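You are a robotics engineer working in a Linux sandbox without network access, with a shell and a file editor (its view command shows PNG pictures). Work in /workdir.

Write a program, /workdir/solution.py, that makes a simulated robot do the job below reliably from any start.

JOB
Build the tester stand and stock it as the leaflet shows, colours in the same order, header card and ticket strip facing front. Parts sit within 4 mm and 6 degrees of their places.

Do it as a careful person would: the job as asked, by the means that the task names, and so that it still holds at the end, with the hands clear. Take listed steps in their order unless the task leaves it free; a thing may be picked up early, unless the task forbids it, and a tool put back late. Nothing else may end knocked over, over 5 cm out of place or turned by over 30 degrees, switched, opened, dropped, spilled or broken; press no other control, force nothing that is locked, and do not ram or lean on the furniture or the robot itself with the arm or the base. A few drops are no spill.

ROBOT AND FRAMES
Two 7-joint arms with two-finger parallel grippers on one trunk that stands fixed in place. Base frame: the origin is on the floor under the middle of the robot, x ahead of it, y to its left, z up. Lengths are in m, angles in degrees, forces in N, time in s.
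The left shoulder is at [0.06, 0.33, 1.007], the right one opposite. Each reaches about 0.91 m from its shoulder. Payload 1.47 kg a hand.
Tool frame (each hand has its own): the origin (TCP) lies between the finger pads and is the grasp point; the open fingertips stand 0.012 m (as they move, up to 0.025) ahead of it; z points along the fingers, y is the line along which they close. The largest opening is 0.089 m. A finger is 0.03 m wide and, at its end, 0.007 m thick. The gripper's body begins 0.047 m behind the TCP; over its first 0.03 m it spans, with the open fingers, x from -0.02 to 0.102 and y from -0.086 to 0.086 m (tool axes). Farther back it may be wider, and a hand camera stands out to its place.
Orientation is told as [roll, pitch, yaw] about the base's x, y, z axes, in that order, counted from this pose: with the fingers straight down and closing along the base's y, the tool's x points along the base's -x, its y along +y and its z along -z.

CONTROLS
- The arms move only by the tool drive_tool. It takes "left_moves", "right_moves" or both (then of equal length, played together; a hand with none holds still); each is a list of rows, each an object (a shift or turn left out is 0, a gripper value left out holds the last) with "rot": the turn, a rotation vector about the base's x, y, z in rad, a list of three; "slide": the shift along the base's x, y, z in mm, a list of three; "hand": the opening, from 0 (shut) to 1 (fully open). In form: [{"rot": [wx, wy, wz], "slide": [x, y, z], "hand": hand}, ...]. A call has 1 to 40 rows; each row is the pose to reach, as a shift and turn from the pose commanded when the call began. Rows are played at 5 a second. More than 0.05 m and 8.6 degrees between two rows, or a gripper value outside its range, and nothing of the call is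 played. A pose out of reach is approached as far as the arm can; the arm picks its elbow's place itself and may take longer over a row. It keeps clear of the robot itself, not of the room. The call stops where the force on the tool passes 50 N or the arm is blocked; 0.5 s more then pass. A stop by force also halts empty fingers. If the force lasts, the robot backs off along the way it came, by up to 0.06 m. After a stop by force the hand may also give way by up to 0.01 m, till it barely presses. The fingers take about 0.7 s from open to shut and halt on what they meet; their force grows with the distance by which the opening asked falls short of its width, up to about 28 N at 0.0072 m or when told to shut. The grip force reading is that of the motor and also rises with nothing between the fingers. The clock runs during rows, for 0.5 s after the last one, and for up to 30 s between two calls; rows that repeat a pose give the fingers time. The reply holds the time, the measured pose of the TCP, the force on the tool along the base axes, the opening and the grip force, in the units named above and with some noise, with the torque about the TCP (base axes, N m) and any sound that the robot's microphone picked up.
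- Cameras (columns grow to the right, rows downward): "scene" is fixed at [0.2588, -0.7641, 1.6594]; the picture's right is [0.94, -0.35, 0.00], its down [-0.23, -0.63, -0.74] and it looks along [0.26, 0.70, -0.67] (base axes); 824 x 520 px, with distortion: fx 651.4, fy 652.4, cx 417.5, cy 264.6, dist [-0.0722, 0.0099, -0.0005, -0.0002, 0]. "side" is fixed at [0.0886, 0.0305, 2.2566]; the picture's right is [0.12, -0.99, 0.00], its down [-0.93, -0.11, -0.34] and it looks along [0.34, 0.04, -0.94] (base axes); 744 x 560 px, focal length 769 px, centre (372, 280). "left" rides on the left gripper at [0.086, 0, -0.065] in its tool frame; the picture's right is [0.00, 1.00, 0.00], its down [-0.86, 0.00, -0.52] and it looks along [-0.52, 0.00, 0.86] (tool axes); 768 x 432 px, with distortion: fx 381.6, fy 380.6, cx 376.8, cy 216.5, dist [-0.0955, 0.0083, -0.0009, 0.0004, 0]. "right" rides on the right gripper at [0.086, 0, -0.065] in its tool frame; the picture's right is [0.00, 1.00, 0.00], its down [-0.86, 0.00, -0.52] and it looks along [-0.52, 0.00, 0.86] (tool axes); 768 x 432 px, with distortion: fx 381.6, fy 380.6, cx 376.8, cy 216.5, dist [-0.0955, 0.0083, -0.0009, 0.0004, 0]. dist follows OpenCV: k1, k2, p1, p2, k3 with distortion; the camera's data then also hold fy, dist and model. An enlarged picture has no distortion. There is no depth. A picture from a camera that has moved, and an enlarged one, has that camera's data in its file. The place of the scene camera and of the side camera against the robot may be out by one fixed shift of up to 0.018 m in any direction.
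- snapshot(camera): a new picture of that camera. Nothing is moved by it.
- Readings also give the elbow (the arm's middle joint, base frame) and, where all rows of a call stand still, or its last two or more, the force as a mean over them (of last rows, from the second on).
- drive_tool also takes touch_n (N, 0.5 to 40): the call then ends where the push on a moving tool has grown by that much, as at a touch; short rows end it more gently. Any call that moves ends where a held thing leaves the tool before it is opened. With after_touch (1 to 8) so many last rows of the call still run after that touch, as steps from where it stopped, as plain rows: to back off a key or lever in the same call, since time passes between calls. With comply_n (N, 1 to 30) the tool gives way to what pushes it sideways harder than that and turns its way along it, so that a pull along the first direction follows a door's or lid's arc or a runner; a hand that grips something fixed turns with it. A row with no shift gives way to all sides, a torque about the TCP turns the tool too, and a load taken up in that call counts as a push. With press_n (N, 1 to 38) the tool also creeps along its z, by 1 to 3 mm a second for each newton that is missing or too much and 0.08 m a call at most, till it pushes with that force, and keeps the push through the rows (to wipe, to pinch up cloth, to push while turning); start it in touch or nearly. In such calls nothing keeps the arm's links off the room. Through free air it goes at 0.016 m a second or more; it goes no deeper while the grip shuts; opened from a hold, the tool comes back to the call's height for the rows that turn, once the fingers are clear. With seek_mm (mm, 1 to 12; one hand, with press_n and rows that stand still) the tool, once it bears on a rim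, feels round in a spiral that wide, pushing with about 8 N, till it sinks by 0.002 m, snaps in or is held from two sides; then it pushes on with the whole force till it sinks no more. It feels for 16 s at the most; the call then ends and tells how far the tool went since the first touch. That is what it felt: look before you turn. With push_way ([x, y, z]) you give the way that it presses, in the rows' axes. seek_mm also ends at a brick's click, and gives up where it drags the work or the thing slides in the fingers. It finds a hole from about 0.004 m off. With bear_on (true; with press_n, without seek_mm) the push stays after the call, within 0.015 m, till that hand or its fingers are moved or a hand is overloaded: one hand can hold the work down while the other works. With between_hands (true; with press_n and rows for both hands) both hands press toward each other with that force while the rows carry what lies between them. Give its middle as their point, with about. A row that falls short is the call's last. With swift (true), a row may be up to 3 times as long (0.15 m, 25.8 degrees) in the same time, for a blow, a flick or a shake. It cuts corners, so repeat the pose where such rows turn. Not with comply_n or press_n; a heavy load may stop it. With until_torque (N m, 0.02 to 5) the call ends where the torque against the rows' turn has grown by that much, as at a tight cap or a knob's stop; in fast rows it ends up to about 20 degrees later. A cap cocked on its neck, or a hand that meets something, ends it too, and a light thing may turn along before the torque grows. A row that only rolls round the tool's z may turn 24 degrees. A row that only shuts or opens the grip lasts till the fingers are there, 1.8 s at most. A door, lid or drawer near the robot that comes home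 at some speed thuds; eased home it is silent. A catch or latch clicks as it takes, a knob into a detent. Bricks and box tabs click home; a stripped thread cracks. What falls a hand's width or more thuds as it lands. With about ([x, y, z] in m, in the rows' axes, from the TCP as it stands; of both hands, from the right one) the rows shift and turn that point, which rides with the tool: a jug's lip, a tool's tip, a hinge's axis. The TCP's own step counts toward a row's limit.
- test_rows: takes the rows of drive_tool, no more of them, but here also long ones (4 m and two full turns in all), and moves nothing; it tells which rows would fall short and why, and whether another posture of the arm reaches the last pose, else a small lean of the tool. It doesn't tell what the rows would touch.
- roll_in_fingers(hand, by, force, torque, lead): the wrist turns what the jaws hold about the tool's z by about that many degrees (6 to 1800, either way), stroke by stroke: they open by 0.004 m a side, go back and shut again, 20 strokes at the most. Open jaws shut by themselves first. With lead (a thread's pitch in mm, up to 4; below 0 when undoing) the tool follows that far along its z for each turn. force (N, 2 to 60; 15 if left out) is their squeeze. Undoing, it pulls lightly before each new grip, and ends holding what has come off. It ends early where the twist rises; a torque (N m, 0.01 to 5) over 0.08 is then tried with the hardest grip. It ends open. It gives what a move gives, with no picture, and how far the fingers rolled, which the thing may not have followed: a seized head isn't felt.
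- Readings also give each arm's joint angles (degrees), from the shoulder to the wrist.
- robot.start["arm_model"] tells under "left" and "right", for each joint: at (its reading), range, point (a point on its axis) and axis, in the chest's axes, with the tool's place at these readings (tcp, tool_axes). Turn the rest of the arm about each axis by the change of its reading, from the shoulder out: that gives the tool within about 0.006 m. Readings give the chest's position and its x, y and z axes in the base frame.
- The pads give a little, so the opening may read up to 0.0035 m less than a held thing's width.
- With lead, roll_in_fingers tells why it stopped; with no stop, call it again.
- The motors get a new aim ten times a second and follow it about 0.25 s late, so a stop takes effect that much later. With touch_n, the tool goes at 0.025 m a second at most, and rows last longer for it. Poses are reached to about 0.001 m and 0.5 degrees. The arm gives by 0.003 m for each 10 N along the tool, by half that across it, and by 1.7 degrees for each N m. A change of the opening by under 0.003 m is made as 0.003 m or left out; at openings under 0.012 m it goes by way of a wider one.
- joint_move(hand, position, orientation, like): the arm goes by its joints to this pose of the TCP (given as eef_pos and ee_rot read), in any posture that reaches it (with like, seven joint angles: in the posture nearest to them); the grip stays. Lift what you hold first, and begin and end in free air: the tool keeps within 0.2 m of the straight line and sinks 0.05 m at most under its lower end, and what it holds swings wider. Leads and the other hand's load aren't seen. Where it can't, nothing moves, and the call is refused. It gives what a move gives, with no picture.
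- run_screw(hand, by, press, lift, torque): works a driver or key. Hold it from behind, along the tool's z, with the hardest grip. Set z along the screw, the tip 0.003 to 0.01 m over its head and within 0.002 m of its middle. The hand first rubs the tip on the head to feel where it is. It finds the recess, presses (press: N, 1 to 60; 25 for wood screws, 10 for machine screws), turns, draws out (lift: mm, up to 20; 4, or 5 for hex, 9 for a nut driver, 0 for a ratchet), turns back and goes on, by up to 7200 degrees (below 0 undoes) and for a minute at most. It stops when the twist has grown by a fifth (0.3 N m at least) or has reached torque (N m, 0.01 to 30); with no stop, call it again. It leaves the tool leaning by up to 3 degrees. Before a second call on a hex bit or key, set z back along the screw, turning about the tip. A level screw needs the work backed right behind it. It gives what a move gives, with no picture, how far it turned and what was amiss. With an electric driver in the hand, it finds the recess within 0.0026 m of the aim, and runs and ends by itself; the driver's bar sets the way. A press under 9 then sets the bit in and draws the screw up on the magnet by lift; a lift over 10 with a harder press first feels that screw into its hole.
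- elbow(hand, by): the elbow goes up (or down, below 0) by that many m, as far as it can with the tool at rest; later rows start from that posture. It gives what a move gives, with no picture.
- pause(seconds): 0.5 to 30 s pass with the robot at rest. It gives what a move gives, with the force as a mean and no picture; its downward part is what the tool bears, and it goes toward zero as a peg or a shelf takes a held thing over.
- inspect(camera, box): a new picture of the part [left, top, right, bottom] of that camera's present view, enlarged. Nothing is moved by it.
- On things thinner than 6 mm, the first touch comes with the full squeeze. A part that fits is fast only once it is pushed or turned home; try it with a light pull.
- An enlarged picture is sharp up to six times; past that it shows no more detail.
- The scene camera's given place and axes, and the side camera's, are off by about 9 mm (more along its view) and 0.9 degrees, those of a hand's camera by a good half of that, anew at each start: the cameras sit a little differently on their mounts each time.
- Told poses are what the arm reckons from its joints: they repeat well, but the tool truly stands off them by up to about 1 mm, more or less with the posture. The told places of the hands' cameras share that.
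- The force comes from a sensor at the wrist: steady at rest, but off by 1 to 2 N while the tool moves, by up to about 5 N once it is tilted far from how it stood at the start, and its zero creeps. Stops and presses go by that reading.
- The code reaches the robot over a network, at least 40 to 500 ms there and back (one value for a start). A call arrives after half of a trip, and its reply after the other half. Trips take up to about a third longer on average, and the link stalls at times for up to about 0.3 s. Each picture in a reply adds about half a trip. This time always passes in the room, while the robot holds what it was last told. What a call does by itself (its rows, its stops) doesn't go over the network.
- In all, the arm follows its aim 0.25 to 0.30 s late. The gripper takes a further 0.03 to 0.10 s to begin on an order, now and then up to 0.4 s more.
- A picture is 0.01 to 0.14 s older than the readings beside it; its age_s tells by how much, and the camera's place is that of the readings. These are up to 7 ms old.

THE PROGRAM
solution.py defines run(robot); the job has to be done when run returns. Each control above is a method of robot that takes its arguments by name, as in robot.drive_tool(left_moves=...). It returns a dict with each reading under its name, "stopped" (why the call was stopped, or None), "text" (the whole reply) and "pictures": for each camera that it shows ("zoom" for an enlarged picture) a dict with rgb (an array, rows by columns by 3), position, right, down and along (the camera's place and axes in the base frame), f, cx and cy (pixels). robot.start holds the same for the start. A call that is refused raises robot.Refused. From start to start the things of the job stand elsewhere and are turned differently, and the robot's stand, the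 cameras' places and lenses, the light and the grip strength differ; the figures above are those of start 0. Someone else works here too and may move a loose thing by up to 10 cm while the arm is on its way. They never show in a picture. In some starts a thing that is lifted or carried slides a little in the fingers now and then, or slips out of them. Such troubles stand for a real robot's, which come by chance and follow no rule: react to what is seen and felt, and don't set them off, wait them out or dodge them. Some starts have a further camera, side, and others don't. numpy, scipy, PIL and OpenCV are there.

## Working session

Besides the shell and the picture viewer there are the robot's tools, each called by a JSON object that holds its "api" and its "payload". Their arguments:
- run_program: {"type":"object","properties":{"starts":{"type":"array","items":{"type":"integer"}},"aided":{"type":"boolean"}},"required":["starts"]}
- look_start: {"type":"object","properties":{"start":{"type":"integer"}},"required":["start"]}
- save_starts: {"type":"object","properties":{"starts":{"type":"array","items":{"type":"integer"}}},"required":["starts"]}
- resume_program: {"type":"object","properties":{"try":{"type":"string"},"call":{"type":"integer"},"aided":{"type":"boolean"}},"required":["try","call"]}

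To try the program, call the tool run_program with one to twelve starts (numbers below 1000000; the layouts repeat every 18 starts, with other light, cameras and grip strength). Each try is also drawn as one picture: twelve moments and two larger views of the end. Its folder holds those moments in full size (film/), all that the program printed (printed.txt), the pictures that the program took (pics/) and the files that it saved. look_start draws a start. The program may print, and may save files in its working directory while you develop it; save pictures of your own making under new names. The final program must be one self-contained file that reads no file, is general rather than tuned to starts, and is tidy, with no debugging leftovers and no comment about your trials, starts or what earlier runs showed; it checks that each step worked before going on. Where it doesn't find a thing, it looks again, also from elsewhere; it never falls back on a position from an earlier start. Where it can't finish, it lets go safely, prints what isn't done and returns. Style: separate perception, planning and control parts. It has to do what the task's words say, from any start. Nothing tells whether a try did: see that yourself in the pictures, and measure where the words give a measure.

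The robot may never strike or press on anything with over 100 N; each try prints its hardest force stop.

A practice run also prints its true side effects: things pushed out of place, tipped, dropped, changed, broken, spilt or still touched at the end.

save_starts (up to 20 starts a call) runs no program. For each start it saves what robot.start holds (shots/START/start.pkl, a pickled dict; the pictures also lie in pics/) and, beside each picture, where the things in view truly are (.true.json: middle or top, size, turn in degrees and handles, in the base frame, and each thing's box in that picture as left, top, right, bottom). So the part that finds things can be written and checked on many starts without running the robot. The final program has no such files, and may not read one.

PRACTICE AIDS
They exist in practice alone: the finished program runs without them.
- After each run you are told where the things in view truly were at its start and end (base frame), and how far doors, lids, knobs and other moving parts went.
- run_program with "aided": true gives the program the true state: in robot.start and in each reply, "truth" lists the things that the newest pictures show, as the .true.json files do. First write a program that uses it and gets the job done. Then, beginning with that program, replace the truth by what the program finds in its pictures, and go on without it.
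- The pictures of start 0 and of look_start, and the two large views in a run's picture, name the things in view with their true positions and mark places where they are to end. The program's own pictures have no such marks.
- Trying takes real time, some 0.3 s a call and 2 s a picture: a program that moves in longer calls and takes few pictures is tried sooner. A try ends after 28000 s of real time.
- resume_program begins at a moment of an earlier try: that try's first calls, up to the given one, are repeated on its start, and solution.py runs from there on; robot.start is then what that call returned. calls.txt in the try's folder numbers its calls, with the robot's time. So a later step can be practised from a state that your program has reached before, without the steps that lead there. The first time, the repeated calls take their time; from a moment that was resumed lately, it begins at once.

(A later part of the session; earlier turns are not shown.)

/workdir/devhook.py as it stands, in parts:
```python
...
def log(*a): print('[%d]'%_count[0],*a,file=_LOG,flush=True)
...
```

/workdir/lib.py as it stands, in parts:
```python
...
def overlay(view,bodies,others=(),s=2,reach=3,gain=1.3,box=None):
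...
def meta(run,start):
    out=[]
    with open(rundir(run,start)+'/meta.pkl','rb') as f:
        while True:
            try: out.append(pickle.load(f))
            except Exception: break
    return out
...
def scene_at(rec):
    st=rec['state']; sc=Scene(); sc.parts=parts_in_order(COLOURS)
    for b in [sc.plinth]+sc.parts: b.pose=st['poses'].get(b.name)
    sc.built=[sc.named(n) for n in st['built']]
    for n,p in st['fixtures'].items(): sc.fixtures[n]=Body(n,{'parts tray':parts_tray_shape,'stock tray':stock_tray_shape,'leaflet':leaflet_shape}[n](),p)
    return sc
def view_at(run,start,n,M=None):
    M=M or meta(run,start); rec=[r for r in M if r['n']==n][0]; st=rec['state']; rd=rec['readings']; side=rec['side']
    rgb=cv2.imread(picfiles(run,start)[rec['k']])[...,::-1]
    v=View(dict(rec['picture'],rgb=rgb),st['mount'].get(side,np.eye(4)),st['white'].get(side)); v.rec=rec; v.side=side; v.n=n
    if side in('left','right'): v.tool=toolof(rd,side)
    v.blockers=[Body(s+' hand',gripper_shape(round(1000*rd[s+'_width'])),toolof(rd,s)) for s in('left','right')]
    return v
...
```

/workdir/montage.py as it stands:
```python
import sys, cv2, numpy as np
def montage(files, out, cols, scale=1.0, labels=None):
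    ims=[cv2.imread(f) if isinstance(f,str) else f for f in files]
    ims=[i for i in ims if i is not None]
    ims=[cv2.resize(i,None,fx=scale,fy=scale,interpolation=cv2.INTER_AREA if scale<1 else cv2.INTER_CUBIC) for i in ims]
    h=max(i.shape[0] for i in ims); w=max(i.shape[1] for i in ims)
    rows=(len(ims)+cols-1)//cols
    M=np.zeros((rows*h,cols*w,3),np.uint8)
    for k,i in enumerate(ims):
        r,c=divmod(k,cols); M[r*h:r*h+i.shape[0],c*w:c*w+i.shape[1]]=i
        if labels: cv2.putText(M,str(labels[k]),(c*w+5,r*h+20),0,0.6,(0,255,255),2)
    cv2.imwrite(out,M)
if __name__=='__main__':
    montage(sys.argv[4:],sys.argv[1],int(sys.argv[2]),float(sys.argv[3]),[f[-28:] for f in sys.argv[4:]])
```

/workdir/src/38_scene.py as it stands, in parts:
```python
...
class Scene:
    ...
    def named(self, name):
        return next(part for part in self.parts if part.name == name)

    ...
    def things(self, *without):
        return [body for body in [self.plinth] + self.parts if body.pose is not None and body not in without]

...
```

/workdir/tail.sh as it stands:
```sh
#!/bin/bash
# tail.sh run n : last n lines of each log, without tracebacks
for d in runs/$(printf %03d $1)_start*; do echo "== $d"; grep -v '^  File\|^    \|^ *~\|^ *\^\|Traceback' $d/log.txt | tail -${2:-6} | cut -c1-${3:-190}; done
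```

```bash
cd /workdir && ./tail.sh 19 22 200; ls runs/019_start3 runs/019_start3/film
```

```text
== runs/019_start2
[403]   ink ticket strip (np.True_, np.float64(0.19809130771214856), np.float64(0.6492207845052084))
[406]   confirm ticket strip True m1.03 [-1.0 -0.4 0.0|-4.0 0.0 -0.3] T[-0.5 1.7 2.0] t0
[410]   confirm ticket strip True m1.04 [-0.4 -2.1 0.0|-4.3 -0.0 -0.2] T[-1.4 2.1 2.0] t0
[412] SEAT ticket strip right w4.2 hand [0.8 0.0 47.8|0.0 179.9 0.0]
[415]   gauge* ticket strip off [8.9 0.4 150.5|6.9 -3.8 -0.2] share 0.65/0.94 dh [9.2 -0.1 0.2|-0.0 -3.9 -0.1] ds 0.2 T[-0.3 -6.5 1.8] t6 w4.2
[419]   gauge ticket strip off [-5.3 0.1 15.1|6.9 -0.1 -0.1] share 0.74/0.91 dh [-5.5 -0.1 0.1|-0.2 -0.0 0.1] ds 0.3 T[-0.4 -1.6 1.5] t7 w4.2
[421]   lined [-0.3 0.4 14.0|7.2 0.2 -0.0]
[422]   touch right short by [ 0.32 -0.91  3.55] [0.1, -1.0, -0.5]
[425]   gauge ticket strip off [-2.2 0.7 15.0|7.1 0.9 0.1] share 0.76/0.91 dh [-2.1 -0.0 -0.9|-0.1 0.8 -0.0] ds 0.1 T[-0.9 1.1 0.4] t7 w4.2
[430]   lined [0.1 0.7 13.8|6.8 0.0 -0.1]
[439]   gauge ticket strip off [0.2 0.3 1.8|-1.0 -0.3 -0.2] share 0.90/0.65  ds 0.6 T[-0.6 0.2 0.2] t0 w12.2
[439] PICK header card [745.4 246.7 744.4] t 841.1
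[442]   confirm header card True m1.14 [0.4 1.7 -0.2|5.3 -0.1 -0.1] T[-0.7 0.4 0.1] t4
[442]   ink header card (np.True_, np.float64(0.21726779719376776), np.float64(0.573944507725832))
[448]   confirm header card True m1.11 [-0.9 0.2 -0.0|-0.4 0.1 0.1] T[-0.2 1.3 0.1] t4
[452]   confirm header card True m0.98 [-0.2 3.3 -0.4|2.6 0.1 -0.0] T[1.3 1.4 -0.3] t4
[454] SEAT header card left w4.2 hand [-0.1 0.0 83.0|-0.0 -179.9 0.0]
[457]   gauge* header card off [1.5 -1.1 71.8|-0.2 -0.8 0.1] share 0.79/0.93 dh [1.3 -0.0 1.5|-0.1 -0.6 -0.1] ds 0.4 T[0.3 0.1 1.3] t0 w4.2
[461]   gauge header card off [0.8 -0.4 35.9|-0.0 0.0 0.2] share 0.72/0.91 dh [0.2 0.0 1.3|0.1 0.3 0.1] ds 0.3 T[0.4 -0.8 2.4] t0 w4.2
[463]   lined [0.3 -0.2 33.2|-0.0 0.0 -0.1]
[468]   gauge header card off [-0.5 0.1 0.3|-0.1 -0.4 -0.0] share 0.69/0.91  ds 0.1 T[-0.1 0.6 0.8] t0 w12.2
[479] END t 935.8 cpu 56
== runs/019_start3
[420] PICK ticket strip [ 577.5 -224.6  745.4] t 681.6
[423]   confirm ticket strip True m1.10 [0.3 0.5 -0.2|-0.2 -0.4 0.3] T[0.9 0.6 1.2] t0
[423]   ink ticket strip (np.False_, np.float64(0.1688809402146142), np.float64(0.6722532148260212))
[426]   confirm ticket strip True m1.06 [0.4 0.8 -0.0|0.2 0.0 -0.3] T[1.6 0.2 1.2] t0
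[430]   confirm ticket strip True m1.05 [0.6 0.3 -0.0|0.4 0.0 0.0] T[1.8 -0.4 1.1] t0
[432] SEAT ticket strip right w4.0 hand [-0.2 0.0 47.6|-0.0 -179.9 -0.0]
[435]   gauge* ticket strip off [-2.9 -0.7 158.8|6.8 1.5 0.2] share 0.75/0.86 dh [-2.5 0.4 8.0|-0.0 1.4 -0.1] ds 0.6 T[0.3 1.4 9.4] t6 w4.0
[437]   touch right short by [0.55 0.29 6.23] [0.1, -1.2, 0.3]
[440]   gauge* ticket strip off [1.5 1.9 17.5|6.6 -0.9 0.0] share 0.87/0.72 dh [2.1 0.3 -7.3|-0.3 -1.1 -0.1] ds 0.4 T[1.0 0.3 2.2] t6 w4.0
[442]   lined [0.2 0.2 14.3|6.9 0.1 -0.2]
[451]   gauge ticket strip off [0.3 1.5 0.0|-1.4 0.3 0.3] share 0.44/0.53  ds 0.7 T[1.0 0.2 -1.2] t4 w12.0
[451] PICK header card [750.6 348.2 743.7] t 729.2
[454]   confirm header card True m1.15 [-0.0 3.2 0.4|2.5 0.8 0.8] T[2.2 0.0 0.1] t2
[454]   ink header card (np.True_, np.float64(0.22741048621033036), np.float64(0.5759144455021419))
[460]   confirm header card True m1.20 [1.8 -1.5 0.1|0.3 -0.1 -0.5] T[0.5 -1.7 0.1] t2
[464]   confirm header card True m1.04 [-0.0 0.9 0.1|0.6 0.3 0.1] T[1.1 -1.9 0.2] t2
[466] SEAT header card left w4.0 hand [-0.1 -0.0 82.5|0.0 -179.7 -0.0]
[469]   gauge* header card off [-20.0 0.0 77.1|0.0 12.0 -0.2] share 0.64/0.71 dh [-21.1 0.6 6.3|0.2 12.1 -0.0] ds 0.3 T[0.3 10.6 6.0] t1 w4.0
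[473]   gauge header card off [-0.6 0.4 33.0|0.1 2.3 -0.2] share 0.65/0.76 dh [-0.8 -0.3 -2.1|-0.1 2.1 -0.1] ds 0.6 T[0.2 10.1 1.7] t12 w4.0
[475]   lined [-0.1 -0.4 33.1|-0.1 -0.2 0.0]
[480]   gauge header card off [0.2 -1.0 0.2|-0.3 -1.7 0.2] share 0.44/0.80  ds 0.7 T[0.6 23.5 22.9] t26 w12.0
[491] END t 808.3 cpu 60
== runs/019_start5
[397]   gauge red balm off [0.3 0.3 0.1|0.1 -0.1 0.0] share 0.65/0.75  ds 0.3 T[-1.2 1.3 0.3] t0 w27.2
[397] PICK ticket strip [ 625.4 -274.4  744. ] t 718.1
[400]   confirm ticket strip True m1.10 [0.1 0.1 -0.2|0.1 0.3 0.4] T[-0.7 0.4 -0.2] t0
[400]   ink ticket strip (np.True_, np.float64(0.16698558489603266), np.float64(0.6692728227654698))
[403]   confirm ticket strip True m1.10 [0.2 0.2 -0.0|-0.0 0.0 -0.2] T[-0.5 0.2 -0.2] t0
[407]   confirm ticket strip True m1.09 [0.4 0.3 -0.0|0.3 -0.0 -0.0] T[-0.3 -0.2 -0.2] t0
[409] SEAT ticket strip right w4.1 hand [-0.4 -0.0 47.3|-0.0 -180.0 -0.0]
[412]   gauge* ticket strip off [-0.9 -0.9 151.3|6.6 0.3 -0.1] share 0.86/0.94 dh [-0.3 -0.4 1.1|-0.2 0.0 0.0] ds 0.3 T[-1.0 0.6 0.3] t7 w4.1
[416]   gauge ticket strip off [-0.5 -0.3 14.9|7.4 0.0 -0.1] share 0.90/0.59 dh [-0.2 0.2 -0.6|0.1 -0.0 0.0] ds 0.9 T[0.3 0.0 -0.1] t8 w4.1
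[417]   lined [0.3 0.6 14.0|6.9 -0.2 -0.1]
[426]   gauge ticket strip off [-0.2 0.6 1.8|-0.1 -0.1 -0.0] share 0.91/0.63  ds 0.5 T[-0.3 0.6 -0.0] t0 w11.9
[426] PICK header card [750.1 297.  745.1] t 767.9
[429]   confirm header card True m1.18 [0.4 0.9 -0.2|4.6 -0.0 -0.1] T[-1.2 0.7 0.8] t3
[429]   ink header card (np.True_, np.float64(0.19967172578444747), np.float64(0.57208618020711))
[435]   confirm header card True m1.18 [-1.3 1.3 -0.0|0.5 0.1 0.2] T[-0.4 2.0 0.8] t3
[439]   confirm header card True m0.98 [0.1 1.0 -0.0|0.7 -0.1 0.1] T[0.1 2.0 0.8] t3
[441] SEAT header card left w4.1 hand [0.1 -0.0 82.6|-0.0 179.8 -0.0]
[444]   gauge* header card off [-20.7 -0.3 80.5|-0.2 12.6 -0.5] share 0.61/0.94 dh [-21.3 -0.0 10.4|0.1 12.6 -0.4] ds 0.4 T[-0.4 14.2 10.7] t0 w4.1
[448]   gauge header card off [2.5 -0.9 31.1|-0.4 0.5 0.1] share 0.49/0.93 dh [2.3 -0.1 -3.2|-0.2 0.4 0.2] ds 0.4 T[-0.4 13.5 3.3] t12 w4.1
[451]   lined [0.2 -0.1 33.1|0.0 -0.2 -0.1]
[456]   gauge header card off [-0.6 -0.0 0.2|-0.1 -1.4 -0.4] share 0.50/0.95  ds 0.4 T[0.2 22.7 22.3] t26 w11.9
[467] END t 857.8 cpu 56
== runs/019_start7
[502]    >> right hand out of reach, approached as far as the arm can: row 1 (row 1: the arm would meet the other arm; short by 0.005 m and 0.0 degrees)
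[502]   touch right short by [  4.08  -0.04 -34.76] [-0.1, -0.6, -0.7]
[503]    >> right hand out of reach, approached as far as the arm can: row 1 (row 1: the arm would meet the other arm; short by 0.005 m and 0.0 degrees)
[503]   touch right short by [  3.98  -0.04 -34.76] [-0.1, -0.6, -0.8]
[504]    >> right hand out of reach, approached as far as the arm can: row 1 (row 1: the arm would meet the other arm; short by 0.005 m and 0.0 degrees)
[504]   touch right short by [  4.18  -0.04 -34.76] [-0.1, -0.6, -0.7]
[504]   revise [399.  60. 771.]
[505]    >> right hand out of reach, approached as far as the arm can: row 1 (row 1: the arm would meet the other arm; short by 0.03 m and 0.0 degrees)
[505] !! TROUBLE the right arm was stopped: it fell short
[505] RECOVER None 5
[506]    >> right hand out of reach, approached as far as the arm can: row 1 (row 1: the arm would meet the other arm; short by 0.005 m and 0.0 degrees)
[506]   touch right short by [  4.18  -0.04 -34.76] [0.0, -0.6, -0.8]
[507]    >> right hand out of reach, approached as far as the arm can: row 1 (row 1: the arm would meet the other arm; short by 0.005 m and 0.0 degrees)
[507]   touch right short by [  4.08  -0.04 -34.76] [-0.1, -0.6, -0.8]
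[508]    >> right hand out of reach, approached as far as the arm can: row 1 (row 1: the arm would meet the other arm; short by 0.005 m and 0.0 degrees)
[508]   touch right short by [  4.08  -0.04 -34.76] [-0.1, -0.7, -0.8]
[509]    >> right hand out of reach, approached as far as the arm can: row 1 (row 1: the arm would meet the other arm; short by 0.005 m and 0.0 degrees)
[509]   touch right short by [  3.98  -0.04 -34.76] [-0.1, -0.6, -0.7]
[509]   revise [399.  60. 771.]
[510]    >> right hand out of reach, approached as far as the arm can: row 1 (row 1: the arm would meet the other arm; short by 0.03 m and 0.0 degrees)
[510] !! TROUBLE the right arm was stopped: it fell short
[512] END t 809.8 cpu 60
runs/019_start3:
calls.txt
film
film.png
log.txt
meta.pkl
pics
printed.txt
raw.txt
solution.py

runs/019_start3/film:
00_0s.png
01_27s.png
02_72s.png
03_117s.png
04_147s.png
05_186s.png
06_260s.png
07_324s.png
08_404s.png
09_506s.png
10_697s.png
11_808s.png
```

View /workdir/runs/019_start3/film.png

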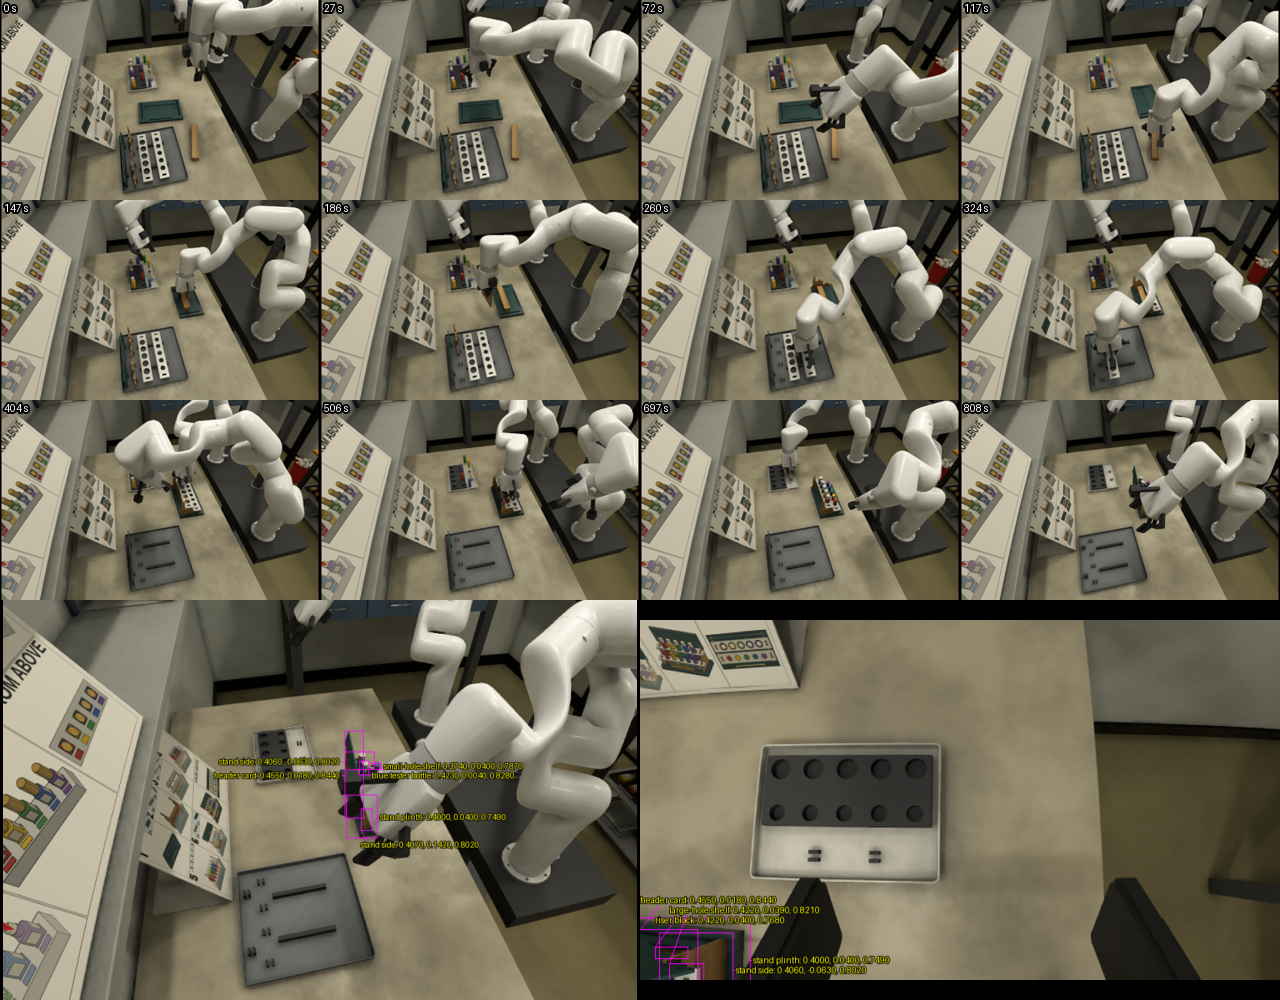

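```bash
cd /workdir && python3 - <<'EOF'
from lib import *
ims=[]
for st,ns in((3,(468,469)),(5,(443,444)),(3,(479,480))):
    M=meta(19,st)
    for n in ns:
        v=view_at(19,st,n,M); later=[r for r in M if r['n']>n and 'k' not in r]; sc=scene_at(later[0])
        im=overlay(v,[sc.named('header card')],sc.things(),s=1)
        ims.append(cv2.resize(im,None,fx=432/im.shape[0],fy=432/im.shape[0],interpolation=cv2.INTER_AREA))
montage(ims,'view/a.png',2,1.0,list(range(6)))
EOF
```

```text
(no output)
```

View /workdir/view/a.png

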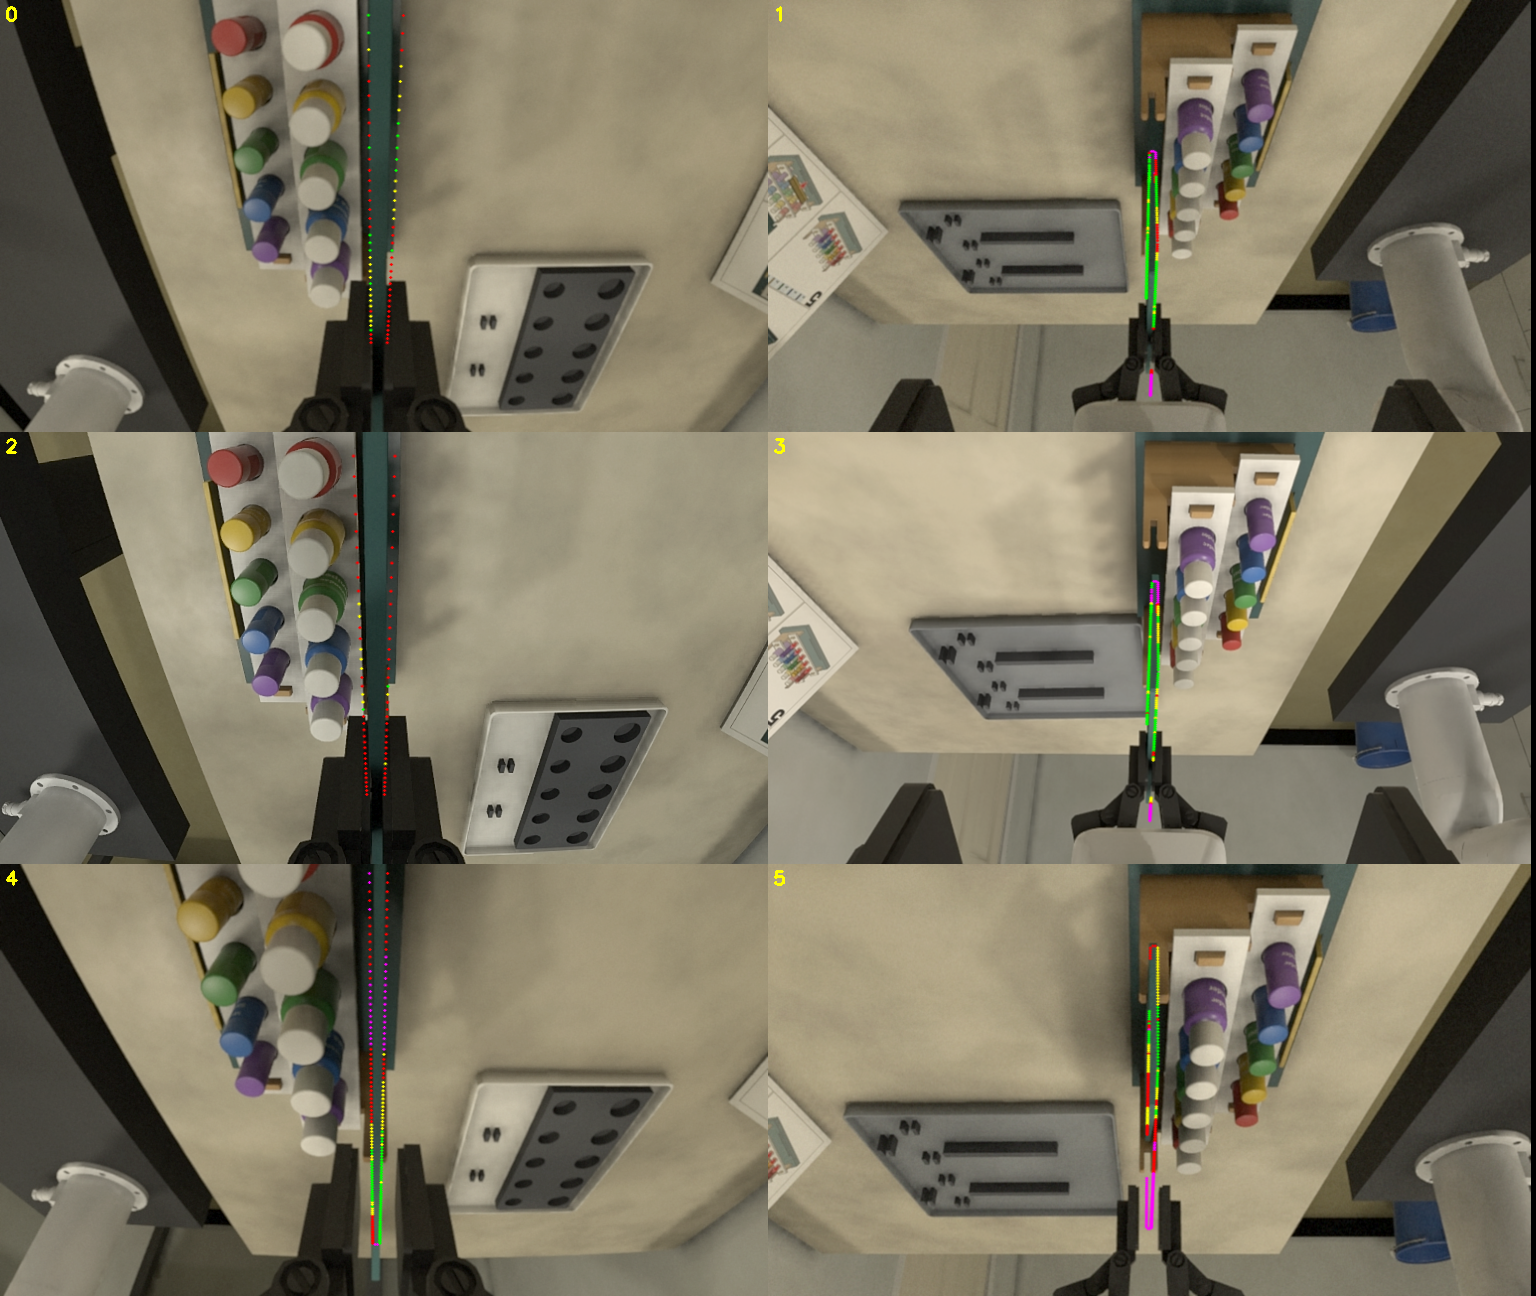

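```bash
cd /workdir && grep -n "PICK ticket" -A42 runs/019_start7/log.txt | cut -c1-220; echo; grep -n "slipped" -B6 -A22 runs/019_start3/log.txt | cut -c1-200
```

```text
141:[418] PICK ticket strip [ 576.1 -225.6  746.1] t 698.0
142-[421]   confirm ticket strip True m1.10 [0.6 -0.0 -0.1|-1.8 -0.9 0.8] T[-0.4 -0.2 2.0] t0
143-[421]   ink ticket strip (np.False_, np.float64(0.16840926064227035), np.float64(0.6699464153732446))
144-[424]   confirm ticket strip True m1.06 [0.0 1.0 -0.1|0.0 0.1 -0.7] T[0.5 -0.3 2.0] t0
145-[428]   confirm ticket strip True m1.11 [0.1 -0.3 -0.0|-0.1 0.1 -0.1] T[0.2 -0.4 2.0] t0
146-[430] SEAT ticket strip right w4.1 hand [-0.3 -0.0 47.5|-0.0 -179.7 0.0]
147-[433]   gauge* ticket strip off [0.4 4.9 130.0|6.6 23.3 1.4] share 0.66/0.96 dh [0.6 0.2 -20.9|0.0 23.3 -0.0] ds 1.6 T[1.2 -7.9 -15.7] t7 w4.1
148-[435]   touch right short by [ 0.02 -0.22  7.3 ] [0.1, -0.7, -0.3]
149-[438]   gauge* ticket strip off [-24.8 2.2 9.3|6.8 29.3 1.6] share 0.70/0.88 dh [-24.4 -0.1 -16.7|-0.0 29.2 -0.1] ds 0.2 T[2.8 3.5 -30.1] t25 w4.1
150-[439]    >> right hand out of reach, approached as far as the arm can: row 3 (row 3: the arm would meet the other arm; short by 0.002 m and 4.0 degrees)
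151-[439]   touch right short by [ 0.19 -4.85  2.53] [-0.8, -0.9, -0.4]
152-[442]   gauge ticket strip off [-11.5 1.3 27.8|6.9 13.1 0.5] share 0.62/0.89 dh [-3.2 -0.2 -0.3|-0.1 1.6 0.1] ds 0.5 T[3.6 -3.1 -28.9] t43 w4.1
153-[443]    >> right hand out of reach, approached as far as the arm can: row 2 (row 2: the arm would meet the other arm; short by 0.005 m and 3.0 degrees)
154-[443]   touch right short by [-0.09 -3.86 16.25] [-0.2, -0.8, -0.3]
155-[446]   gauge* ticket strip off [-11.2 0.7 30.7|6.8 10.3 0.6] share 0.62/0.91 dh [-1.9 -0.2 2.1|-0.1 -0.9 0.0] ds 0.3 T[2.7 -2.6 -26.9] t44 w4.1
156-[447]    >> right hand out of reach, approached as far as the arm can: row 1 (row 1: the arm would meet the other arm; short by 0.004 m and 2.0 degrees)
157-[447]   touch right short by [-0.27 -1.21 20.84] [-0.1, -1.0, -0.7]
158-[450]   gauge ticket strip off [-11.5 0.5 33.8|6.6 10.4 0.6] share 0.60/0.92 dh [-0.8 0.2 -0.5|0.1 0.5 -0.0] ds 0.4 T[2.8 -2.0 -26.9] t45 w4.1
159-[451]    >> right hand out of reach, approached as far as the arm can: row 1 (row 1: the arm would meet the other arm; short by 0.005 m and 2.0 degrees)
160-[451]   touch right short by [-0.23 -0.92 23.92] [-0.1, -0.9, -0.7]
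161-[454]   gauge* ticket strip off [-11.8 0.6 35.8|6.6 11.1 0.6] share 0.60/0.92 dh [-0.5 -0.1 -0.5|-0.0 0.7 0.0] ds 0.3 T[2.7 -2.0 -27.9] t45 w4.1
162-[455]    >> right hand out of reach, approached as far as the arm can: row 1 (row 1: the arm would meet the other arm; short by 0.004 m and 2.0 degrees)
163-[455]   touch right short by [ 0.03 -1.45 26.52] [-0.1, -0.7, -0.8]
164-[458]   gauge ticket strip off [-11.6 0.7 38.8|6.7 11.2 0.6] share 0.56/0.93 dh [0.2 0.2 -0.1|0.1 0.2 -0.1] ds 0.2 T[2.9 -2.2 -27.9] t45 w4.1
165-[459]    >> right hand out of reach, approached as far as the arm can: row 1 (row 1: the arm would meet the other arm; short by 0.005 m and 2.0 degrees)
166-[459]   touch right short by [-0.05 -1.93 29.52] [-0.1, -0.5, -0.8]
167-[459] !! TROUBLE the ticket strip did not go in
168-[459] RECOVER ticket strip 1
169-[460]    >> right hand out of reach, approached as far as the arm can: row 6 (row 6: the arm would meet the other arm; short by 0.005 m and 0.0 degrees)
170-[460]   touch right short by [ 0.88  0.06 -9.76] [-0.2, -0.8, -0.8]
171-[461]    >> right hand out of reach, approached as far as the arm can: row 1 (row 1: the arm would meet the other arm; short by 0.005 m and 0.0 degrees)
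172-[461]   touch right short by [  4.08  -0.04 -34.86] [-0.3, -0.7, -0.8]
173-[462]    >> right hand out of reach, approached as far as the arm can: row 1 (row 1: the arm would meet the other arm; short by 0.005 m and 0.0 degrees)
174-[462]   touch right short by [  4.08  -0.04 -34.76] [-0.2, -0.7, -0.7]
175-[463]    >> right hand out of reach, approached as far as the arm can: row 1 (row 1: the arm would meet the other arm; short by 0.005 m and 0.0 degrees)
176-[463]   touch right short by [  4.08  -0.04 -34.76] [-0.2, -0.7, -0.7]
177-[463]   revise [399.  60. 771.]
178-[464]    >> right hand out of reach, approached as far as the arm can: row 1 (row 1: the arm would meet the other arm; short by 0.03 m and 0.0 degrees)
179-[464] !! TROUBLE the right arm was stopped: it fell short
180-[464] RECOVER ticket strip 2
181-[465]    >> right hand out of reach, approached as far as the arm can: row 1 (row 1: the arm would meet the other arm; short by 0.005 m and 0.0 degrees)
182-[465]   touch right short by [  4.08  -0.04 -34.76] [-0.2, -0.8, -0.8]
183-[466]    >> right hand out of reach, approached as far as the arm can: row 1 (row 1: the arm would meet the other arm; short by 0.005 m and 0.0 degrees)

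32-[127]   lined [0.3 0.0 13.2|-0.0 -0.1 0.1]
33-[132]   gauge left side off [0.1 -0.2 0.4|0.1 0.0 0.2] share 0.77/0.72  ds 0.3 T[-0.1 0.1 1.1] t0 w14.0
34-[132] PICK low shelf [588.1 346.8 761.5] t 245.4
35-[136]   confirm low shelf True m1.07 [0.8 1.9 0.0|0.2 -0.0 -0.1] T[0.1 -0.0 1.5] t0
36-[140]   confirm low shelf True m0.80 [-0.2 -0.1 -0.3|0.2 0.0 -0.0] T[-0.0 0.1 1.2] t0
37-[142]    >> stopped in row 6 (left hand): the held thing left the tool; the commanded pose is now the measured one
38:[142] !! TROUBLE the low shelf slipped out of the fingers
39-[142] RECOVER low shelf 1
40-[143]   revise [590. 346. 771.]
41-[151]   seek low shelf ['1.29', '1.29'] [590. 347. 765.] tilt 0 yaw -89 T[1.2 0.7 1.7] t0
42-[151] PICK low shelf [590.2 346.7 761.7] t 280.4
43-[153]   confirm low shelf True m0.99 [0.6 -0.4 -0.1|-0.1 0.1 -0.2] T[0.8 0.1 1.6] t0
44-[157]   confirm low shelf True m0.77 [0.1 -0.2 -0.2|0.0 -0.0 -0.0] T[0.6 -0.0 1.4] t0
45-[159] SEAT low shelf left w42.0 hand [-0.5 0.0 22.7|-0.0 179.8 -0.0]
46-[162]   gauge* low shelf off [-0.6 0.0 99.2|-0.4 0.1 -0.0] share 0.92/0.94 dh [0.3 0.3 -0.3|-0.3 0.1 -0.1] ds 0.7 T[0.4 -0.6 1.0] t0 w42.0
47-[166]   gauge low shelf off [0.0 0.3 14.8|0.3 -0.0 0.0] share 0.90/0.88 dh [-0.3 -0.3 -0.2|0.3 -0.1 -0.0] ds 0.4 T[0.5 -0.9 0.5] t0 w42.0
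48-[167]   lined [0.3 -0.2 13.1|-0.2 -0.0 0.0]
49-[172]   gauge low shelf off [-0.1 0.2 0.2|0.1 -0.0 0.0] share 0.93/0.90  ds 0.1 T[0.3 -0.6 0.9] t0 w49.6
50-[172] PICK high shelf [662.2 347.5 762. ] t 309.8
51-[175]   confirm high shelf True m1.04 [0.7 -0.4 -0.6|0.3 0.2 -0.1] T[0.8 -0.2 1.4] t0
52-[179]   confirm high shelf True m0.79 [0.1 0.1 -0.1|0.1 -0.1 -0.0] T[0.9 -0.3 1.3] t0
53-[181] SEAT high shelf left w42.0 hand [0.1 0.0 23.2|0.0 179.7 0.0]
54-[184]   gauge* high shelf off [-0.4 0.1 65.6|-0.1 -0.0 0.1] share 0.72/0.89 dh [-0.4 0.3 0.2|0.1 -0.0 0.0] ds 0.2 T[0.6 -0.8 1.4] t0 w42.0
55-[188]   gauge high shelf off [0.1 0.3 14.8|-0.1 -0.0 -0.0] share 0.81/0.84 dh [0.3 -0.3 -0.7|-0.1 -0.1 -0.0] ds 0.1 T[0.6 -0.4 1.6] t0 w42.0
56-[189]   lined [-0.1 -0.1 13.2|-0.1 -0.0 -0.0]
57-[194]   gauge high shelf off [0.3 0.4 0.3|0.2 -0.0 -0.0] share 0.79/0.82  ds 0.2 T[0.5 -0.5 1.1] t0 w49.6
58-[194] PICK purple bottle [ 697.7 -224.7  747.4] t 338.8
59-[197]   confirm purple bottle True m0.87 [-0.7 -0.0 0.0|-0.1 0.3 0.0] 
60-[201]   confirm purple bottle True m0.87 [-0.0 -0.1 0.1|-0.2 0.3 0.1] 
```

```bash
cd /workdir && grep -A24 "^# 141 \|^# 142 " runs/019_start3/raw.txt | grep -v "^right_\|^chest\|elbow" | cut -c1-220 | head -50; grep -l "left the tool" runs/*/raw.txt; grep -h -A3 "^# 158 \|^# 159 " runs/019_start3/raw.txt | cut -c1-200
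```

```text
# 141 drive_tool {'left_moves': (1, {'slide': [0.0, 0.0, 0.0], 'rot': [0.0, 0.0, 0.0], 'hand': 0.0})}
t: 260.3
left_eef_pos: [0.5904, 0.346, 0.7842]
left_ee_rot: [-0.2, -0.1, -89.5]
left_wrist_force: [-0.1, -0.5, 0.4]
left_mean force: [-0.17, -0.54, 0.53]
left_torque: [0.1, -0.01, 0.02]
left_width: 0.042
left_gripper_force: 22.3
left_joint angles: [-124.8, -53.7, 112.7, 109.5, 58.5, 60.8, 52.2]
left joints allow a turn about the tool's z of: [260.0, -130.0]
# 142 drive_tool {'left_moves': (6, {'slide': [0.13890089242238446, 0.0015063117629665612, 25.99962892568101], 'rot': [0.0, 0.0, 0.0]})}
t: 261.9
left_eef_pos: [0.5902, 0.3458, 0.8106]
left_ee_rot: [-0.1, -0.1, -89.6]
left_wrist_force: [-0.3, -0.5, 0.2]
left_torque: [0.07, -0.04, 0.01]
left_width: 0.0252
left_gripper_force: 2.4
left_joint angles: [-123.0, -51.7, 109.6, 109.5, 56.0, 63.1, 53.3]
left joints allow a turn about the tool's z of: [260.0, -130.0]
stopped in row 6 (left hand): the held thing left the tool; the commanded pose is now the measured one
# 143 drive_tool {'left_moves': (8, {'slide': [0.061084912432761485, 0.00042627398204331257, 34.99994669212742], 'rot': [0.0, 0.0, 0.0]}), 'touch_n': 12}
t: 264.1
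left_eef_pos: [0.5905, 0.3456, 0.8456]
runs/018_start2/raw.txt
runs/019_start3/raw.txt
# 158 drive_tool {'left_moves': (1, {'slide': [0.0, 0.0, 0.0], 'rot': [0.0, 0.0, 0.0], 'hand': 0.0})}
t: 291.4
left_eef_pos: [0.5898, 0.3464, 0.7841]
left_ee_rot: [0.2, 0.2, -89.2]
--
# 159 drive_tool {'left_moves': (6, {'slide': [-0.08637568937081141, -0.0010942818258286025, 25.999856500427654], 'rot': [0.0, 0.0, 0.0]})}
t: 293.2
left_eef_pos: [0.5891, 0.3459, 0.8101]
left_ee_rot: [0.2, 0.2, -89.2]
```

```bash
cd /workdir && cat > slides.py <<'EOF'
import re,glob,sys
for f in sorted(sum((glob.glob(f'runs/{int(r):03d}_*/log.txt') for r in sys.argv[1:]),[])):
    for l in open(f):
        m=re.search(r'dh \[(.*?)\|(.*?)\]',l)
        if m:
            a=[abs(float(x)) for x in m[1].split()]; b=[abs(float(x)) for x in m[2].split()]
            if max(a)>2.2 or max(b)>2.5: print(f[5:-8],l.strip()[:190])
EOF
python3 slides.py 14 16 17 18 19 | grep -v "019_start7.*strip"
```

```text
016_start1 [52]   gauge riser off [-3.1 1.9 24.2|0.2 -0.7 -0.4] share 0.84/0.86 dh [-3.3 0.5 0.1|0.2 -0.7 0.0] ds 1.1 T[-0.1 0.6 -0.8] t1 w34.0
016_start1 [109]   gauge left side off [-1.2 0.1 130.1|0.7 0.1 -0.4] share 0.76/0.80 dh [-0.1 -2.7 0.8|0.7 -0.2 -0.2] ds 2.7 T[-0.7 -0.0 0.6] t1 w6.0
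016_start1 [262]   gauge yellow bottle off [2.1 -0.2 105.8|-0.1 -1.6 -0.1] share 0.77/0.93 dh [2.3 0.1 1.4|0.2 -1.7 -0.2] ds 0.2 T[0.2 -0.3 1.2] t1 w19.6
016_start1 [287]   gauge red bottle off [-0.4 0.7 108.5|-0.0 -0.9 -0.0] share 0.76/0.87 dh [0.2 0.2 2.5|-0.0 -0.9 0.0] ds 0.7 T[-0.1 -0.2 0.9] t1 w19.6
016_start1 [332]   gauge red bottle off [-2.6 -1.0 1.3|-0.1 1.6 -0.1] share 0.51/0.79 dh [-2.4 -0.3 -0.6|-0.1 1.5 0.0] ds 0.6 T[-0.1 1.2 0.7] t1 w19.6
016_start10 [52]   gauge riser off [-2.8 -0.4 24.6|0.2 -0.6 -0.2] share 0.93/0.86 dh [-2.9 0.2 0.7|0.3 -0.4 0.0] ds 0.6 T[-0.3 0.6 0.8] t1 w34.0
017_start0 [53]   gauge riser off [-3.2 -0.9 24.6|0.0 -0.9 0.1] share 0.86/0.95 dh [-2.5 -0.2 0.4|0.0 -1.0 0.0] ds 0.7 T[0.2 1.4 0.5] t1 w34.0
017_start0 [175]   gauge high shelf off [0.8 1.3 54.1|0.1 -0.2 0.1] share 0.87/0.91 dh [0.1 0.7 -4.1|0.0 -0.2 -0.0] ds 0.5 T[-0.0 -0.1 0.5] t0 w42.0
017_start0 [232]   gauge blue bottle off [1.9 -1.1 0.2|0.0 -1.0 0.1] share 0.68/0.96 dh [2.7 -0.5 -1.4|-0.1 -0.9 -0.0] ds 1.3 T[-0.7 -0.8 0.6] t2 w19.6
017_start0 [386]   gauge green balm off [0.6 -3.9 3.3|-1.5 -0.2 0.2] share 0.38/0.89 dh [0.2 -3.6 2.0|-1.2 -0.1 -0.0] ds 0.4 T[-3.7 -0.5 3.6] t1 w19.2
017_start0 [389]   gauge green balm off [-0.0 -0.0 33.1|-0.0 -0.1 0.2] share 0.59/0.69 dh [-0.2 3.9 -2.0|1.5 0.1 0.0] ds 0.3 T[-0.5 -0.1 1.5] t1 w19.2
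017_start0 [393]   gauge green balm off [0.1 -3.2 3.0|-1.1 -0.2 0.2] share 0.38/0.88 dh [0.2 -3.1 2.1|-1.1 -0.1 -0.0] ds 0.1 T[-3.0 -0.1 3.3] t1 w19.2
017_start0 [396]   gauge green balm off [0.1 -0.1 33.3|0.0 -0.1 0.2] share 0.61/0.69 dh [-0.2 3.3 -2.0|1.1 0.1 0.0] ds 0.1 T[-0.6 0.7 1.7] t1 w19.2
017_start0 [400]   gauge green balm off [-0.1 -3.8 3.3|-1.4 -0.2 0.2] share 0.41/0.89 dh [0.2 -3.7 2.3|-1.4 -0.1 -0.0] ds 0.3 T[-3.5 0.3 3.7] t1 w19.2
017_start0 [403]   gauge green balm off [-0.2 0.6 33.2|0.1 -0.1 0.2] share 0.55/0.68 dh [-0.2 3.6 -2.1|1.5 0.1 0.0] ds 0.3 T[-0.3 0.3 1.6] t1 w19.2
017_start0 [409]   gauge green balm off [-0.0 -2.8 3.0|-0.9 -0.2 -0.1] share 0.38/0.87 dh [0.2 -2.8 1.9|-1.0 -0.1 -0.0] ds 0.3 T[-2.8 0.3 3.4] t1 w19.2
017_start0 [412]   gauge green balm off [-0.3 -0.1 32.8|0.0 -0.1 -0.1] share 0.59/0.73 dh [-0.2 2.6 -2.0|0.9 0.1 0.0] ds 0.3 T[-0.9 0.5 1.1] t1 w19.2
017_start0 [417]   gauge green balm off [-0.0 -2.8 3.2|-1.0 -0.2 0.2] share 0.48/0.84 dh [0.2 -3.0 2.2|-1.0 -0.1 -0.0] ds 0.1 T[-3.0 0.1 3.5] t1 w19.2
017_start0 [420]   gauge green balm off [0.4 -0.2 32.7|0.3 -0.1 0.2] share 0.54/0.73 dh [-0.2 3.1 -1.8|1.3 0.1 0.0] ds 0.2 T[-1.0 -0.1 1.1] t1 w19.2
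017_start0 [425]   gauge green balm off [0.2 -2.6 3.2|-0.7 -0.1 -0.0] share 0.45/0.85 dh [0.2 -2.5 1.9|-0.8 -0.1 -0.0] ds 0.1 T[-2.5 0.4 3.6] t1 w19.2
017_start10 [348]   gauge blue balm off [-0.4 2.1 32.6|-0.0 0.2 -0.1] share 0.58/0.60 dh [-0.0 1.9 -2.5|-0.1 -0.0 -0.0] ds 0.1 T[0.2 -0.3 -0.6] t1 w19.2
017_start10 [376]   gauge green balm off [-0.0 -2.3 1.4|-1.0 0.0 -0.1] share 0.45/0.85 dh [0.0 -2.4 1.1|-1.1 -0.0 -0.0] ds 0.2 T[-2.5 0.0 2.2] t1 w19.6
017_start10 [438]   gauge ticket strip off [1.0 -0.5 15.3|-0.1 -2.5 0.2] share 0.79/0.82 dh [1.6 -0.2 0.4|-0.1 -2.6 0.1] ds 0.2 T[-0.8 -0.7 2.1] t1 w4.0
017_start10 [449]   gauge ticket strip off [-0.7 0.2 12.4|-0.0 0.6 -0.1] share 0.75/0.85 dh [-0.4 0.1 -2.3|-0.0 0.7 -0.1] ds 0.1 T[-0.1 -1.0 -1.8] t3 w4.0
017_start10 [454]   gauge ticket strip off [-0.2 -0.5 17.6|-0.4 0.9 0.0] share 0.75/0.84 dh [-0.1 -0.1 2.4|0.0 0.9 0.1] ds 0.2 T[-0.5 -0.4 1.4] t2 w4.0
017_start4 [252]   gauge green bottle off [-3.0 0.1 106.4|-0.1 0.3 0.3] share 0.60/0.94 dh [-2.5 -0.2 2.1|-0.1 0.2 0.3] ds 0.5 T[0.4 -0.4 1.9] t1 w19.7
017_start4 [335]   gauge purple balm off [-0.1 2.5 0.3|1.2 0.0 -0.1] share 0.34/0.67 dh [0.1 2.8 -0.8|1.0 -0.0 0.0] ds 0.5  w19.2
017_start4 [404]   gauge yellow balm off [-0.6 -1.8 134.3|1.6 0.1 0.1] share 0.66/0.63 dh [0.1 -2.7 2.8|1.3 0.1 -0.1] ds 0.7 T[-1.0 -0.1 1.8] t1 w19.7
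018_start6 [82]   gauge right side off [-0.5 -2.3 57.1|0.0 -0.1 0.1] share 0.81/0.98 dh [-0.5 -3.3 0.4|-0.1 -0.1 0.1] ds 0.7 T[-0.6 -0.6 0.5] t0 w5.9
018_start8 [205]   gauge blue bottle off [-2.6 0.5 104.3|0.5 0.1 0.1] share 0.76/0.93 dh [-3.1 0.1 0.6|0.3 0.1 0.0] ds 0.3 T[0.1 0.0 1.3] t2 w19.6
019_start2 [56]   gauge* riser off [-1.2 -0.9 27.7|0.2 0.0 0.1] share 0.94/0.92 dh [-2.5 0.3 -2.7|-0.1 0.1 -0.0] ds 0.6 T[0.2 2.2 0.7] t0 w33.8
019_start2 [181]   gauge* purple bottle off [-0.3 0.3 93.0|-0.2 0.1 -0.1] share 0.82/0.95 dh [0.2 0.4 -5.0|0.1 0.1 0.0] ds 0.8  w19.4
019_start2 [227]   gauge* green bottle off [-0.6 0.1 106.2|0.2 0.2 -0.0] share 0.67/0.87 dh [0.1 -0.0 -4.9|0.1 0.1 -0.0] ds 0.2 T[-0.3 0.7 0.7] t1 w19.4
019_start2 [272]   gauge* red bottle off [1.8 0.6 106.9|0.4 0.4 -0.1] share 0.80/0.83 dh [2.5 0.4 -4.9|0.2 0.3 -0.0] ds 0.3 T[-0.2 0.1 0.4] t1 w19.4
019_start2 [319]   gauge* blue balm off [-0.6 1.2 135.2|0.3 0.2 -0.0] share 0.71/0.58 dh [-0.7 1.8 -3.0|0.5 0.1 0.0] ds 0.2 T[-1.3 0.9 1.7] t1 w19.4
019_start2 [415]   gauge* ticket strip off [8.9 0.4 150.5|6.9 -3.8 -0.2] share 0.65/0.94 dh [9.2 -0.1 0.2|-0.0 -3.9 -0.1] ds 0.2 T[-0.3 -6.5 1.8] t6 w4.2
019_start2 [419]   gauge ticket strip off [-5.3 0.1 15.1|6.9 -0.1 -0.1] share 0.74/0.91 dh [-5.5 -0.1 0.1|-0.2 -0.0 0.1] ds 0.3 T[-0.4 -1.6 1.5] t7 w4.2
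019_start3 [363]   gauge* green balm off [-0.1 -0.9 141.6|1.7 0.0 -0.0] share 0.65/0.56 dh [0.2 -1.3 3.0|1.5 -0.1 -0.0] ds 0.1 T[0.3 0.3 2.3] t1 w19.6
019_start3 [435]   gauge* ticket strip off [-2.9 -0.7 158.8|6.8 1.5 0.2] share 0.75/0.86 dh [-2.5 0.4 8.0|-0.0 1.4 -0.1] ds 0.6 T[0.3 1.4 9.4] t6 w4.0
019_start3 [440]   gauge* ticket strip off [1.5 1.9 17.5|6.6 -0.9 0.0] share 0.87/0.72 dh [2.1 0.3 -7.3|-0.3 -1.1 -0.1] ds 0.4 T[1.0 0.3 2.2] t6 w4.0
019_start3 [469]   gauge* header card off [-20.0 0.0 77.1|0.0 12.0 -0.2] share 0.64/0.71 dh [-21.1 0.6 6.3|0.2 12.1 -0.0] ds 0.3 T[0.3 10.6 6.0] t1 w4.0
019_start5 [444]   gauge* header card off [-20.7 -0.3 80.5|-0.2 12.6 -0.5] share 0.61/0.94 dh [-21.3 -0.0 10.4|0.1 12.6 -0.4] ds 0.4 T[-0.4 14.2 10.7] t0 w4.1
019_start5 [448]   gauge header card off [2.5 -0.9 31.1|-0.4 0.5 0.1] share 0.49/0.93 dh [2.3 -0.1 -3.2|-0.2 0.4 0.2] ds 0.4 T[-0.4 13.5 3.3] t12 w4.1
019_start7 [54]   gauge* riser off [-3.0 -0.4 31.3|-0.1 -0.4 -0.2] share 0.91/0.89 dh [-4.1 0.5 0.4|-0.1 -0.3 0.1] ds 0.7 T[0.1 1.1 0.6] t1 w34.0
019_start7 [106]   gauge* right side off [-0.3 1.0 57.2|1.2 0.3 -0.1] share 0.84/0.99 dh [-0.2 1.3 -6.4|1.2 0.1 -0.0] ds 0.1 T[-0.1 -0.2 0.9] t1 w6.0
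019_start7 [201]   gauge* purple bottle off [1.9 -0.5 96.4|-0.5 -0.6 0.1] share 0.75/0.95 dh [2.3 -0.9 -1.3|-0.5 -0.8 -0.0] ds 0.8  w19.6
019_start7 [269]   gauge* yellow bottle off [2.7 0.2 110.7|-0.3 -1.0 -0.0] share 0.72/0.91 dh [3.1 -0.3 -0.6|-0.2 -0.9 -0.0] ds 0.7 T[-1.4 -0.9 1.4] t1 w19.6
```

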